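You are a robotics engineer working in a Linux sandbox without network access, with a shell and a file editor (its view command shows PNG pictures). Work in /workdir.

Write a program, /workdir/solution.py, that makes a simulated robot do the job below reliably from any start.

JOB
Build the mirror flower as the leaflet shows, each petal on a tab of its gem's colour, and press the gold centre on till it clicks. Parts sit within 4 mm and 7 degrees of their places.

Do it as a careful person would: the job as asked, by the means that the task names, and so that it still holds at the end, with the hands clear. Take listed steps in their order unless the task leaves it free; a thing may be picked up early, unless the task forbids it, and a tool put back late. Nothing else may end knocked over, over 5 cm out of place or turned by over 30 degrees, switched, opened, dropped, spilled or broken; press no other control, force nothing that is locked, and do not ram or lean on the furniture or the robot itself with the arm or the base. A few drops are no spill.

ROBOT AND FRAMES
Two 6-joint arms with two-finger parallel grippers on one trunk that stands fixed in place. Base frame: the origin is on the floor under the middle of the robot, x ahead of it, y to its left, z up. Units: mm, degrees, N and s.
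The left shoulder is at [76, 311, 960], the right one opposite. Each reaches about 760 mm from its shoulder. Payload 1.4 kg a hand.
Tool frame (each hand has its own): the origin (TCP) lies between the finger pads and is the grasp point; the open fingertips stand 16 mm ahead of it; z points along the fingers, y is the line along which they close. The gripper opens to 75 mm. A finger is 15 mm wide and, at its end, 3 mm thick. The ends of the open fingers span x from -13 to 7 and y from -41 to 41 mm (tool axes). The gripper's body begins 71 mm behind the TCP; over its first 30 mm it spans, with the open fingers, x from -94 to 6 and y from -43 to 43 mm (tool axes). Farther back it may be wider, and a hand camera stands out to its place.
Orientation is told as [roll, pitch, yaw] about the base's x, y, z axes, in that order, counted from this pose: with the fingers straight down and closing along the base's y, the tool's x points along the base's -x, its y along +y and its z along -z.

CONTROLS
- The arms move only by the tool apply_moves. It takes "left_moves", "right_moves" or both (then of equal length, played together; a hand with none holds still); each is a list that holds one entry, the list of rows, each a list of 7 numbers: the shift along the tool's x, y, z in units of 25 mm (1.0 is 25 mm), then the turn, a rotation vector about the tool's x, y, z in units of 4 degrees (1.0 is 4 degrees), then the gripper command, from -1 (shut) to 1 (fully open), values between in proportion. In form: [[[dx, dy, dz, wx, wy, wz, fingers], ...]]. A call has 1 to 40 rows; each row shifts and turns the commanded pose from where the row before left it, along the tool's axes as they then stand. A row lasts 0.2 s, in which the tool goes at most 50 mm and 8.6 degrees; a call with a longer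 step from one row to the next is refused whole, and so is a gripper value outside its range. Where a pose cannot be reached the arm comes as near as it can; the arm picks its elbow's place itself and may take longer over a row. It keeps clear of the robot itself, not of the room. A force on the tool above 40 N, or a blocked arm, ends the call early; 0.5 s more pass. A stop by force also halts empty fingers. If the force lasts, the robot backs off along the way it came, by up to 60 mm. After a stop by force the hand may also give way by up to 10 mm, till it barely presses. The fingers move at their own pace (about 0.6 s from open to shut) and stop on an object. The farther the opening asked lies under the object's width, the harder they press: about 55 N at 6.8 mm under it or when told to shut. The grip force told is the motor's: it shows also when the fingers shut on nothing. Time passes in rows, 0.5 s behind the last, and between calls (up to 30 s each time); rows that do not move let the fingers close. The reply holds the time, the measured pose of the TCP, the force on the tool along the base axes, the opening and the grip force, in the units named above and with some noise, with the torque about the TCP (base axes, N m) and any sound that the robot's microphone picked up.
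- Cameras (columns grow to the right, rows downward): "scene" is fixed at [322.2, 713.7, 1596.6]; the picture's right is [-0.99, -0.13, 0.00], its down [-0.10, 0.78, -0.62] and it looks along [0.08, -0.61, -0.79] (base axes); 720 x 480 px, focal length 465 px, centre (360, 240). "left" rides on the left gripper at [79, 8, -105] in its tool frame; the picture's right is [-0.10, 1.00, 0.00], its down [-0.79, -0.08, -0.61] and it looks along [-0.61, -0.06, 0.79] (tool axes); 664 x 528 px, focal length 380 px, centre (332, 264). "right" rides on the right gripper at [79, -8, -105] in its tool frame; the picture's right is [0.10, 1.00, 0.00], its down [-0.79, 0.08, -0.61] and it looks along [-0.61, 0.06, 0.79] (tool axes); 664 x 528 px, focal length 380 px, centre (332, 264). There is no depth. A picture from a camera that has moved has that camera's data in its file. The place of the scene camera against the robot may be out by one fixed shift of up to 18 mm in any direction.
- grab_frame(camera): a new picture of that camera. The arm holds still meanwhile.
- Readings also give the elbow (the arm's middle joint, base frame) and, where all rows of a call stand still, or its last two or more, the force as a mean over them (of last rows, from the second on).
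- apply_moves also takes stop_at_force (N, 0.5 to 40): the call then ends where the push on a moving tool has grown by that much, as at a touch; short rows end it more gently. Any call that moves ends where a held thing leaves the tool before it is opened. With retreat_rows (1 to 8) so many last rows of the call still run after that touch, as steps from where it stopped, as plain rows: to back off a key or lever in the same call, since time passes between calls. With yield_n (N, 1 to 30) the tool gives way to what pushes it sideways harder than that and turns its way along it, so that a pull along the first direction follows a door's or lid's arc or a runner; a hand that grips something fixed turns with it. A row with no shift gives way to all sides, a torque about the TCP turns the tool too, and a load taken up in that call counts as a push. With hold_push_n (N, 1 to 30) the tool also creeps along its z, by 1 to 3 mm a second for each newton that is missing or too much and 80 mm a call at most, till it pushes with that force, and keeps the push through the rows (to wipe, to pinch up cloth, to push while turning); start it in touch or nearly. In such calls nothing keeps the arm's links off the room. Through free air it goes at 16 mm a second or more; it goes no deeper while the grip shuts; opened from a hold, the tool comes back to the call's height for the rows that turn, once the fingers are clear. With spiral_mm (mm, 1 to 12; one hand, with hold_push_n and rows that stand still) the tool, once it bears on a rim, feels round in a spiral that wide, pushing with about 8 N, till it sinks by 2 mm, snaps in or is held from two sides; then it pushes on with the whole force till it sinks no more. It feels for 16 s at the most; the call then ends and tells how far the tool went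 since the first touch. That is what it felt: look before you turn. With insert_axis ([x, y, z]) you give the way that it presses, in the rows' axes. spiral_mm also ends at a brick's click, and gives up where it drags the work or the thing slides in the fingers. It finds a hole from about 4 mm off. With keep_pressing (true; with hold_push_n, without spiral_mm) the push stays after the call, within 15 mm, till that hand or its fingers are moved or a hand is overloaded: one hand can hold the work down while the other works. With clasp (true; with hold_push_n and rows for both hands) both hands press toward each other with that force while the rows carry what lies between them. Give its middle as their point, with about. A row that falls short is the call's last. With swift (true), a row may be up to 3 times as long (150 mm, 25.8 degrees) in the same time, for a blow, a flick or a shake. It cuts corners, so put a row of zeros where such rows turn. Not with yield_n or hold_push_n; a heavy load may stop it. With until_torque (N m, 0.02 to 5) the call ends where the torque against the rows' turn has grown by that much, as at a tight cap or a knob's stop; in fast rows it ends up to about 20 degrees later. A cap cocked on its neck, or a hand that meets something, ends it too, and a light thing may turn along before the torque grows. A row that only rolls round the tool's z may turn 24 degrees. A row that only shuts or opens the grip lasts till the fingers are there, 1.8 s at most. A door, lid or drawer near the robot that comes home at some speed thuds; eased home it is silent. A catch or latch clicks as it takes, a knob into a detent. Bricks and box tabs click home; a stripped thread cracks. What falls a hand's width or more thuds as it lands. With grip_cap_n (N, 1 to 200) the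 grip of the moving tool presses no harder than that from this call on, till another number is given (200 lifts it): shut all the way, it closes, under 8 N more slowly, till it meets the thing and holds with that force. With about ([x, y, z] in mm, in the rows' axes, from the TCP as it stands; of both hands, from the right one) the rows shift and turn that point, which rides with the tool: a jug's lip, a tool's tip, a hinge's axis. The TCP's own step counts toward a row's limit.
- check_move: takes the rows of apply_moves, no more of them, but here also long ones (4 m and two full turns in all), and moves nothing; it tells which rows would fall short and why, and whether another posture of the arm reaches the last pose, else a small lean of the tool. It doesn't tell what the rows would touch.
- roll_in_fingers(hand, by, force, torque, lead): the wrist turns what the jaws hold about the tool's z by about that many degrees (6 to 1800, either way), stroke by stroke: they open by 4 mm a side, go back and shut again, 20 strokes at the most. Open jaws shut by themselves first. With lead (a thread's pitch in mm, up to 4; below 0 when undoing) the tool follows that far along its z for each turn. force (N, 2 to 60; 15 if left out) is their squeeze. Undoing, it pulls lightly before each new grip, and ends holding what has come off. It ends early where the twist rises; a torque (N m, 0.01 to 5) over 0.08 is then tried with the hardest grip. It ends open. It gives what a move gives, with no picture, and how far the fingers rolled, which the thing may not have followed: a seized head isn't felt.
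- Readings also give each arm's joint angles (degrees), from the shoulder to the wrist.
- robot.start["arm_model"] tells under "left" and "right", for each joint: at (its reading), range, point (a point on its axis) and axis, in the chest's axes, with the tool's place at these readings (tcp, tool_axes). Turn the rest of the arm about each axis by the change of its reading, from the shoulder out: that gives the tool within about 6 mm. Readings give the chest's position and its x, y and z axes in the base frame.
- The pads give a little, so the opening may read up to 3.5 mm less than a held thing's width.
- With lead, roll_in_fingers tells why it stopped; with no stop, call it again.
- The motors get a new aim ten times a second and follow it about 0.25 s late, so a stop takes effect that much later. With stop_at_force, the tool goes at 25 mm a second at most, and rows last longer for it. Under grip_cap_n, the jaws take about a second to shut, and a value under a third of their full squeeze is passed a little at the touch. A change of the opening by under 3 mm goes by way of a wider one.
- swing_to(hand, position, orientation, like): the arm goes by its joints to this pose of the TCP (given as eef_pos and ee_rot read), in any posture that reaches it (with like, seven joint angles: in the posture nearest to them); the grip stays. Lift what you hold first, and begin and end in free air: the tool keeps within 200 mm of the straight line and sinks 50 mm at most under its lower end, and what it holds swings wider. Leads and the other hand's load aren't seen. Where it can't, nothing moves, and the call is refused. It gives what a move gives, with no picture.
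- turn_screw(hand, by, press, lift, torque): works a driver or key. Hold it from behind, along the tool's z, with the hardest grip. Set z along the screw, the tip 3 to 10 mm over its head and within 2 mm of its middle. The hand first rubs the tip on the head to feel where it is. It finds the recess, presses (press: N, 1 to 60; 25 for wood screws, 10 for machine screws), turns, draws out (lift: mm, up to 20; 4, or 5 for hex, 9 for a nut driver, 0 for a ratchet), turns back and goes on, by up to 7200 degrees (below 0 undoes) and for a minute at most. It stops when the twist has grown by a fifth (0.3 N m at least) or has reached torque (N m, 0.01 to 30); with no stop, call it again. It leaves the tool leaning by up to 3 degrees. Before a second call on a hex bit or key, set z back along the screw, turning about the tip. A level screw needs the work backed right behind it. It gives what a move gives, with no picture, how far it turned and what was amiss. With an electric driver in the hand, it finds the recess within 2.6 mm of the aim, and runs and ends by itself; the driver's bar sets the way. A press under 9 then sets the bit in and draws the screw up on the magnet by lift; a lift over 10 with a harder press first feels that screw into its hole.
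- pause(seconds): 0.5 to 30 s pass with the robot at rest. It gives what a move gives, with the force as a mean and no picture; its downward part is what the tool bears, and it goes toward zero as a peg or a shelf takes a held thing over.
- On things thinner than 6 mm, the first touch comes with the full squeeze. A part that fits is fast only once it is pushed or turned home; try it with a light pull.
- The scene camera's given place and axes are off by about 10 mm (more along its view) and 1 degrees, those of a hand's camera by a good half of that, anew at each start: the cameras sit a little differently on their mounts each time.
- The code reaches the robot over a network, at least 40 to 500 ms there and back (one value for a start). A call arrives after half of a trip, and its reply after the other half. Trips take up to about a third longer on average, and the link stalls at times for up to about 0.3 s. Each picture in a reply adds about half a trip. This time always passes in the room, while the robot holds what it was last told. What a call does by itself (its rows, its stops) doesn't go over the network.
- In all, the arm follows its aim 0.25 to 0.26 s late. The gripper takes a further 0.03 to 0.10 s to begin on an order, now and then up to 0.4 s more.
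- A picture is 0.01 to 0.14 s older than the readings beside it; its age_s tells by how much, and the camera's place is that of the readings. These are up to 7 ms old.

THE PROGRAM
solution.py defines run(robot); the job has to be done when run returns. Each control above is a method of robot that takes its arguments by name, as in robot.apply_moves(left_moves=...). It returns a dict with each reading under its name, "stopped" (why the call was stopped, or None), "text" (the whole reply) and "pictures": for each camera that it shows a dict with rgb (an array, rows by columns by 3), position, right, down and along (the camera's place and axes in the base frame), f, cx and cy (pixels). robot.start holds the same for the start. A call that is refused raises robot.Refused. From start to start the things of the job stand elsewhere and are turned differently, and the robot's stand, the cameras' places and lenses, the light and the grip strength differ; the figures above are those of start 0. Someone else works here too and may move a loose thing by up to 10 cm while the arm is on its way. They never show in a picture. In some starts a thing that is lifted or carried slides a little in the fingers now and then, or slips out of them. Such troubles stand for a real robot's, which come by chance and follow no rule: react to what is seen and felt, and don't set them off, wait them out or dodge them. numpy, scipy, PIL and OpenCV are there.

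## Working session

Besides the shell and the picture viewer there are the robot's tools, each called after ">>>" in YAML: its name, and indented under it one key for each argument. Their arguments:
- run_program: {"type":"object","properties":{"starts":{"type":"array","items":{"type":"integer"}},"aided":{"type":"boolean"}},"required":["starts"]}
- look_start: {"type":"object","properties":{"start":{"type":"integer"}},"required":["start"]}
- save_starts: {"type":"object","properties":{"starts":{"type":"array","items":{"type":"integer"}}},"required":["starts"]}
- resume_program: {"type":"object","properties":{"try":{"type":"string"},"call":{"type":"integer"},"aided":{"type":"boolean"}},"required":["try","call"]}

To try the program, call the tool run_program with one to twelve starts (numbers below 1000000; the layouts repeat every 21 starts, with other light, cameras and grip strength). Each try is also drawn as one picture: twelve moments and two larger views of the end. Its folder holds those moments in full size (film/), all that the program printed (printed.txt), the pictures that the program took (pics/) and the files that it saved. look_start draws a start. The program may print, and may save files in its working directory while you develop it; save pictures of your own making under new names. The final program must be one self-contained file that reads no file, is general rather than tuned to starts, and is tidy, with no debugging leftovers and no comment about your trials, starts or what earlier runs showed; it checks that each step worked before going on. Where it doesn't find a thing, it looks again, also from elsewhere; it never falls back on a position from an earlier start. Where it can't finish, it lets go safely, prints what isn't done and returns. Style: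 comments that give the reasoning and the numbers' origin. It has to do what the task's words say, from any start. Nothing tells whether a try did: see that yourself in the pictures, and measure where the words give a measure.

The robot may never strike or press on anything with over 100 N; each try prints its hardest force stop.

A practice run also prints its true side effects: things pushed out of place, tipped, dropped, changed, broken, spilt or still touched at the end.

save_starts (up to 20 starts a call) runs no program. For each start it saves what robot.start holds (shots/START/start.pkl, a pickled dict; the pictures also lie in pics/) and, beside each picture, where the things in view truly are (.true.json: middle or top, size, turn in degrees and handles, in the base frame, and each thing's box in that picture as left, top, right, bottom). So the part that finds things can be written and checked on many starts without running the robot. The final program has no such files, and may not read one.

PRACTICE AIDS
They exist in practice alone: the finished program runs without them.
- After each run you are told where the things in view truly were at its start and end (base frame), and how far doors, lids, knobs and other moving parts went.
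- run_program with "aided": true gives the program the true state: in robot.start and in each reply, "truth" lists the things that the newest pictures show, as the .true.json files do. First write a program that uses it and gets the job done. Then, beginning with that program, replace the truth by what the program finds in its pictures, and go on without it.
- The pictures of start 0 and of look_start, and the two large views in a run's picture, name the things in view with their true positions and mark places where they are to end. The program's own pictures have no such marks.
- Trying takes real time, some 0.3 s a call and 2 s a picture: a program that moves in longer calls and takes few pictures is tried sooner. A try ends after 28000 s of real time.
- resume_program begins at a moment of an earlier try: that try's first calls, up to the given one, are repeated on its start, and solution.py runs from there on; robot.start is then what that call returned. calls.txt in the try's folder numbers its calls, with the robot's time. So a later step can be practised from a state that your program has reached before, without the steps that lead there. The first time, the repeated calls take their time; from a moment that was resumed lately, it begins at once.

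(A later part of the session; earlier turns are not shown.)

View /workdir/v1.png

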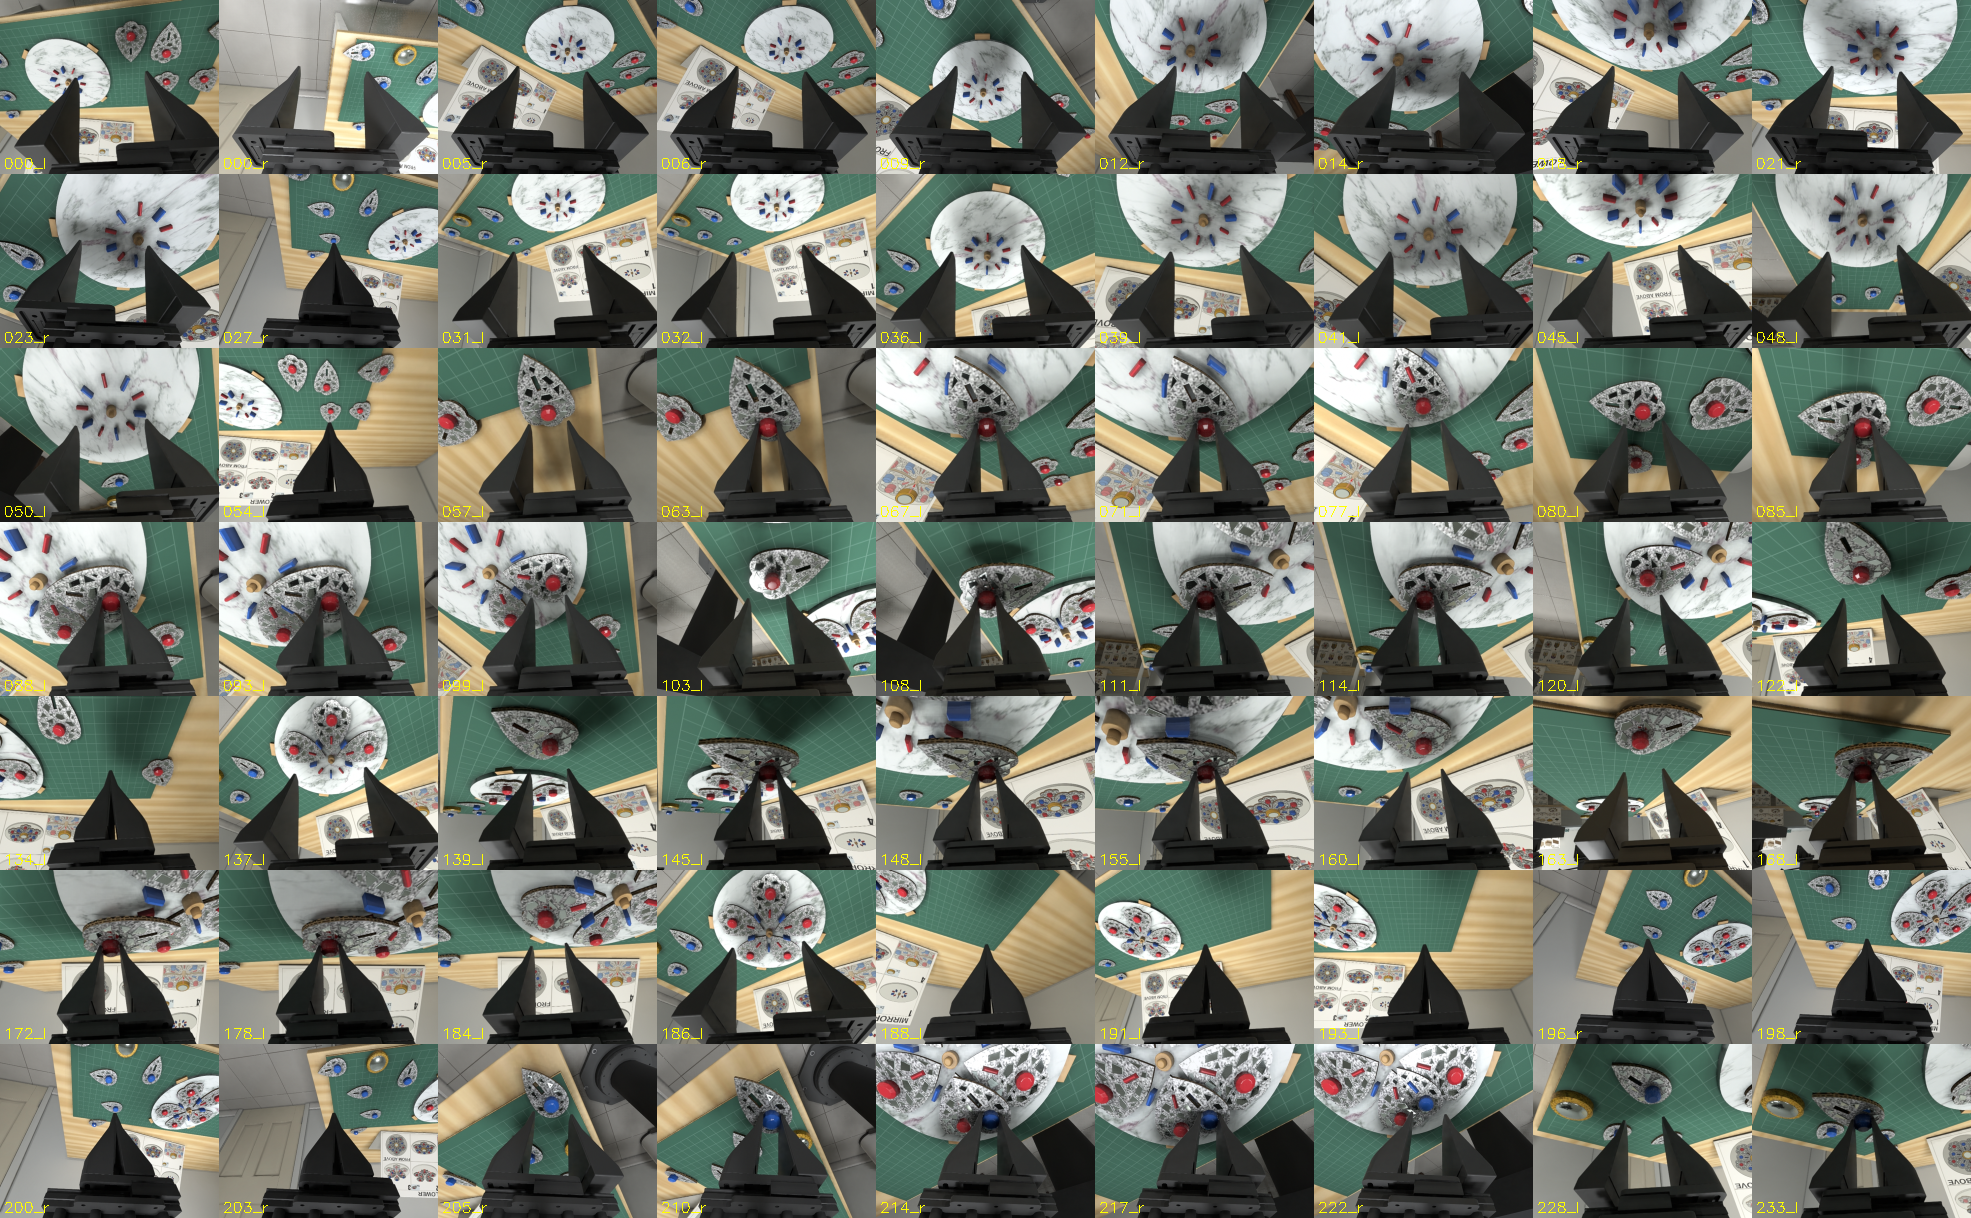

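View /workdir/v2.png

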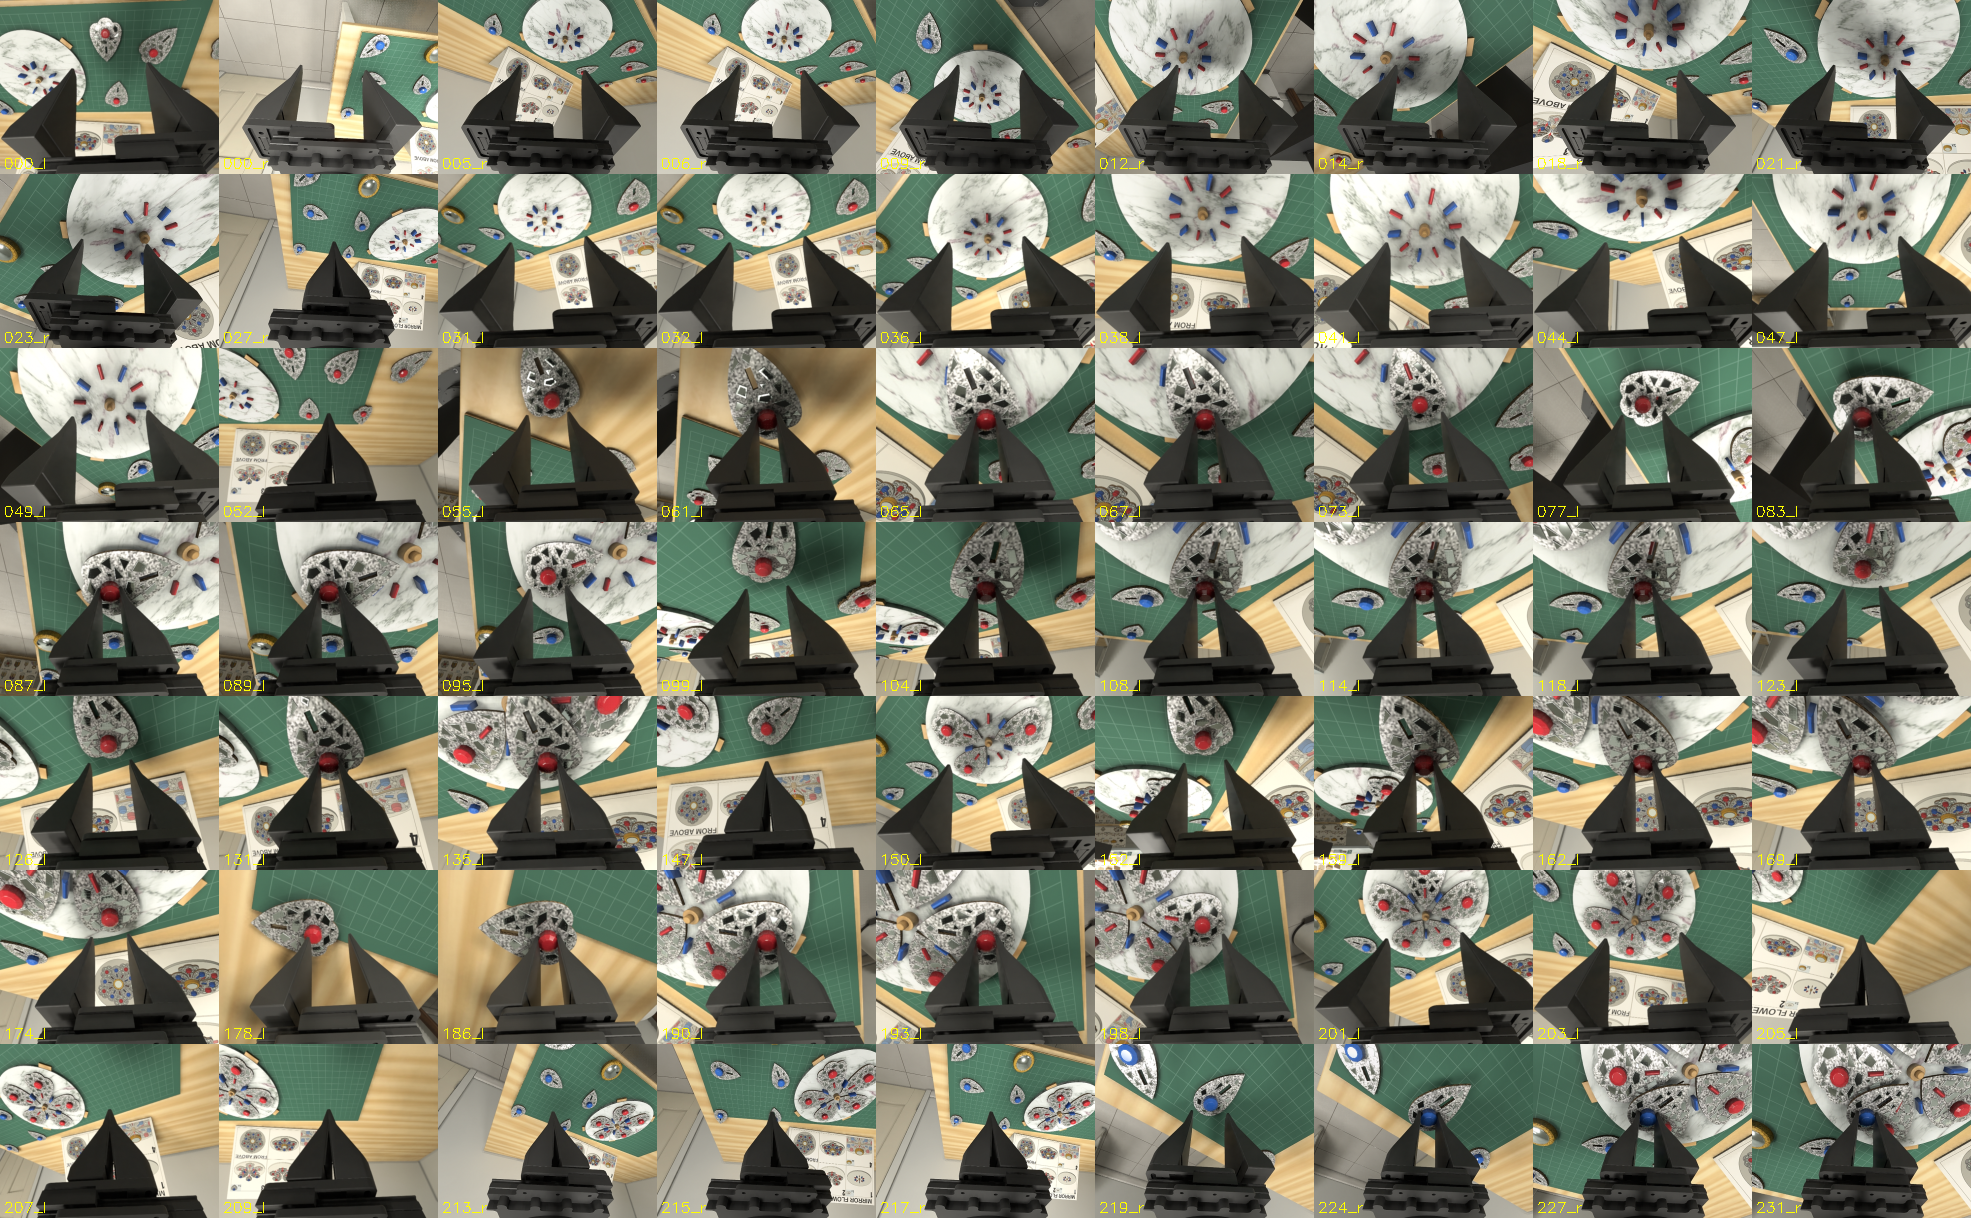

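View /workdir/v3.png

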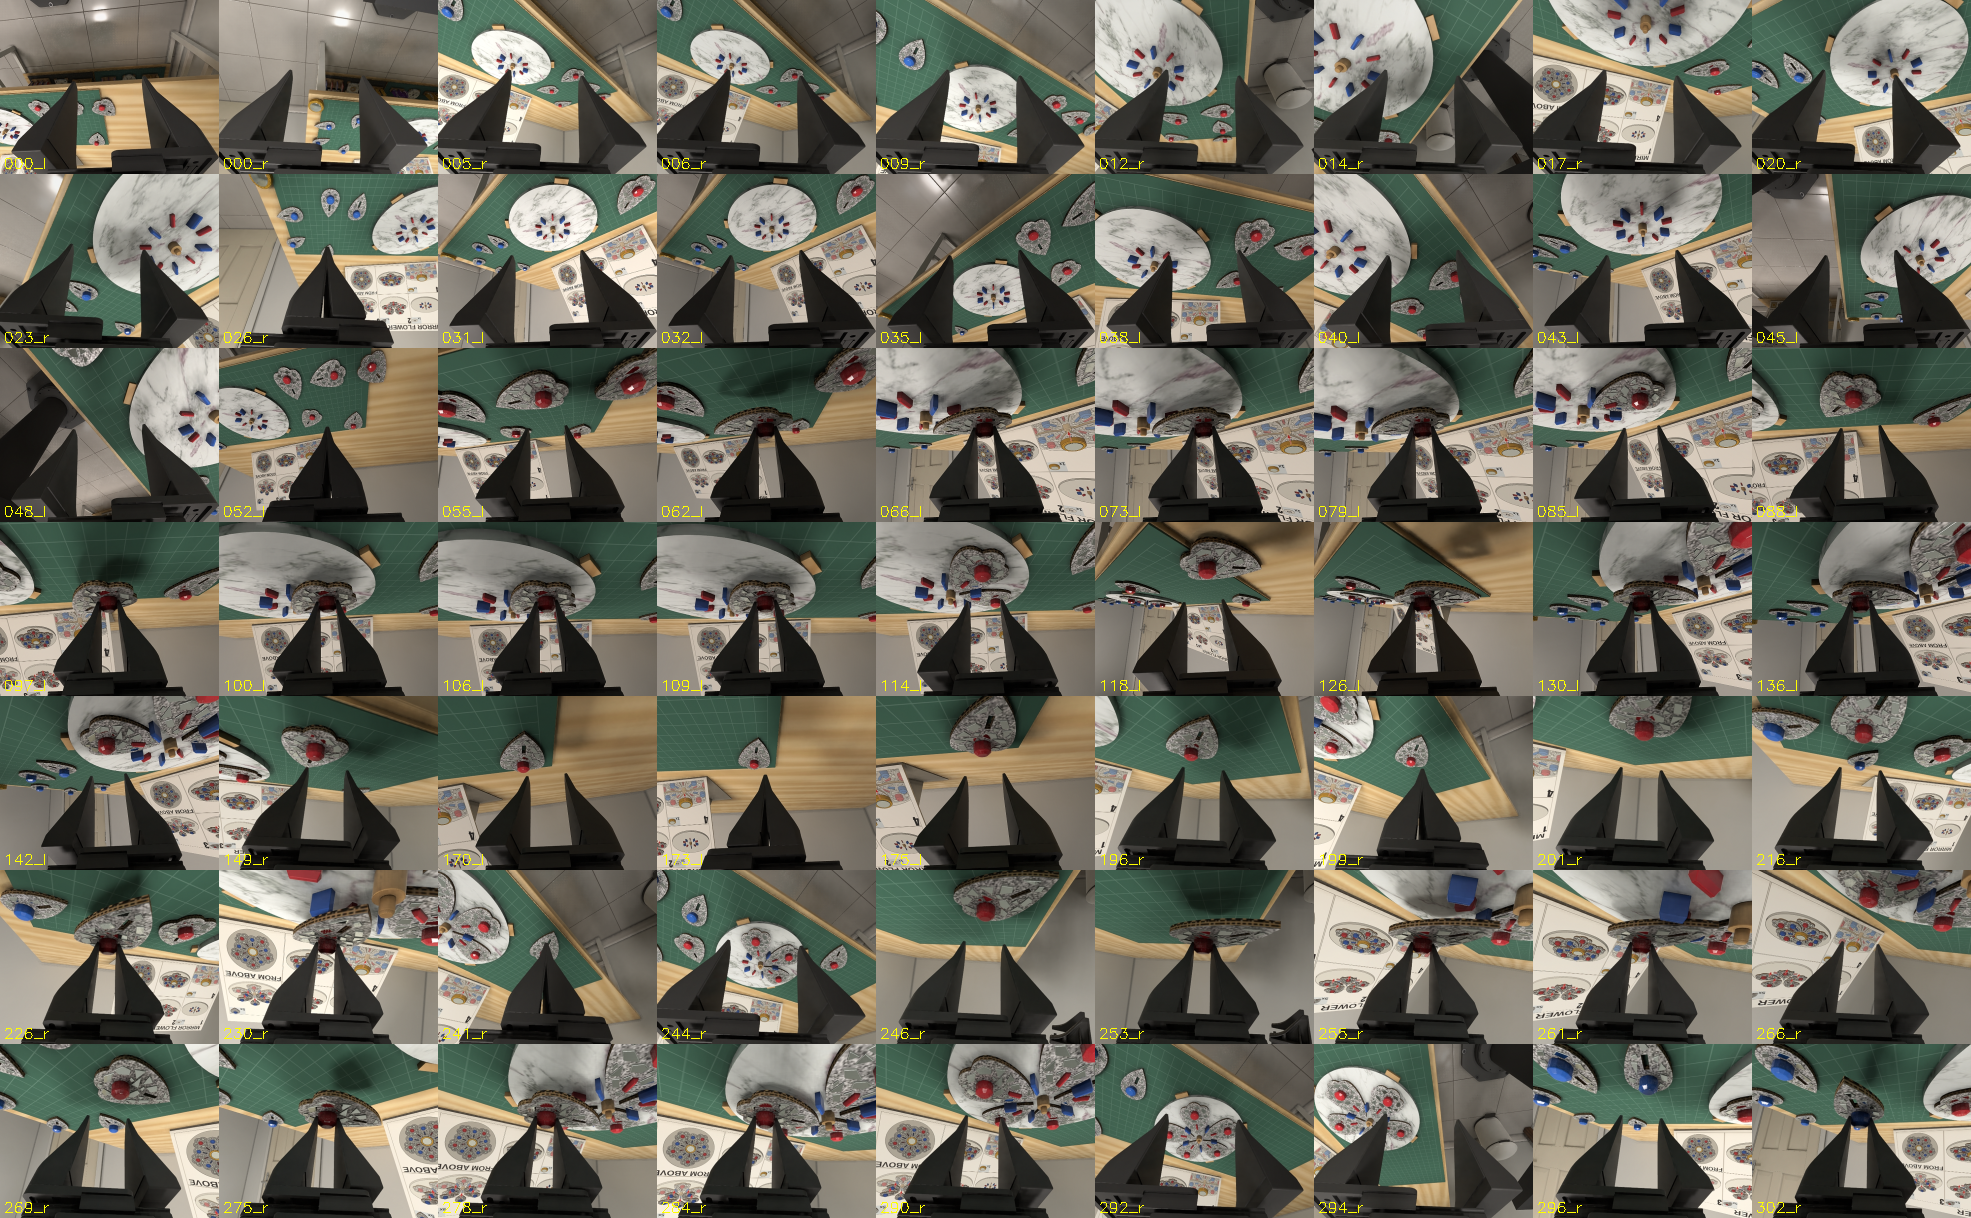

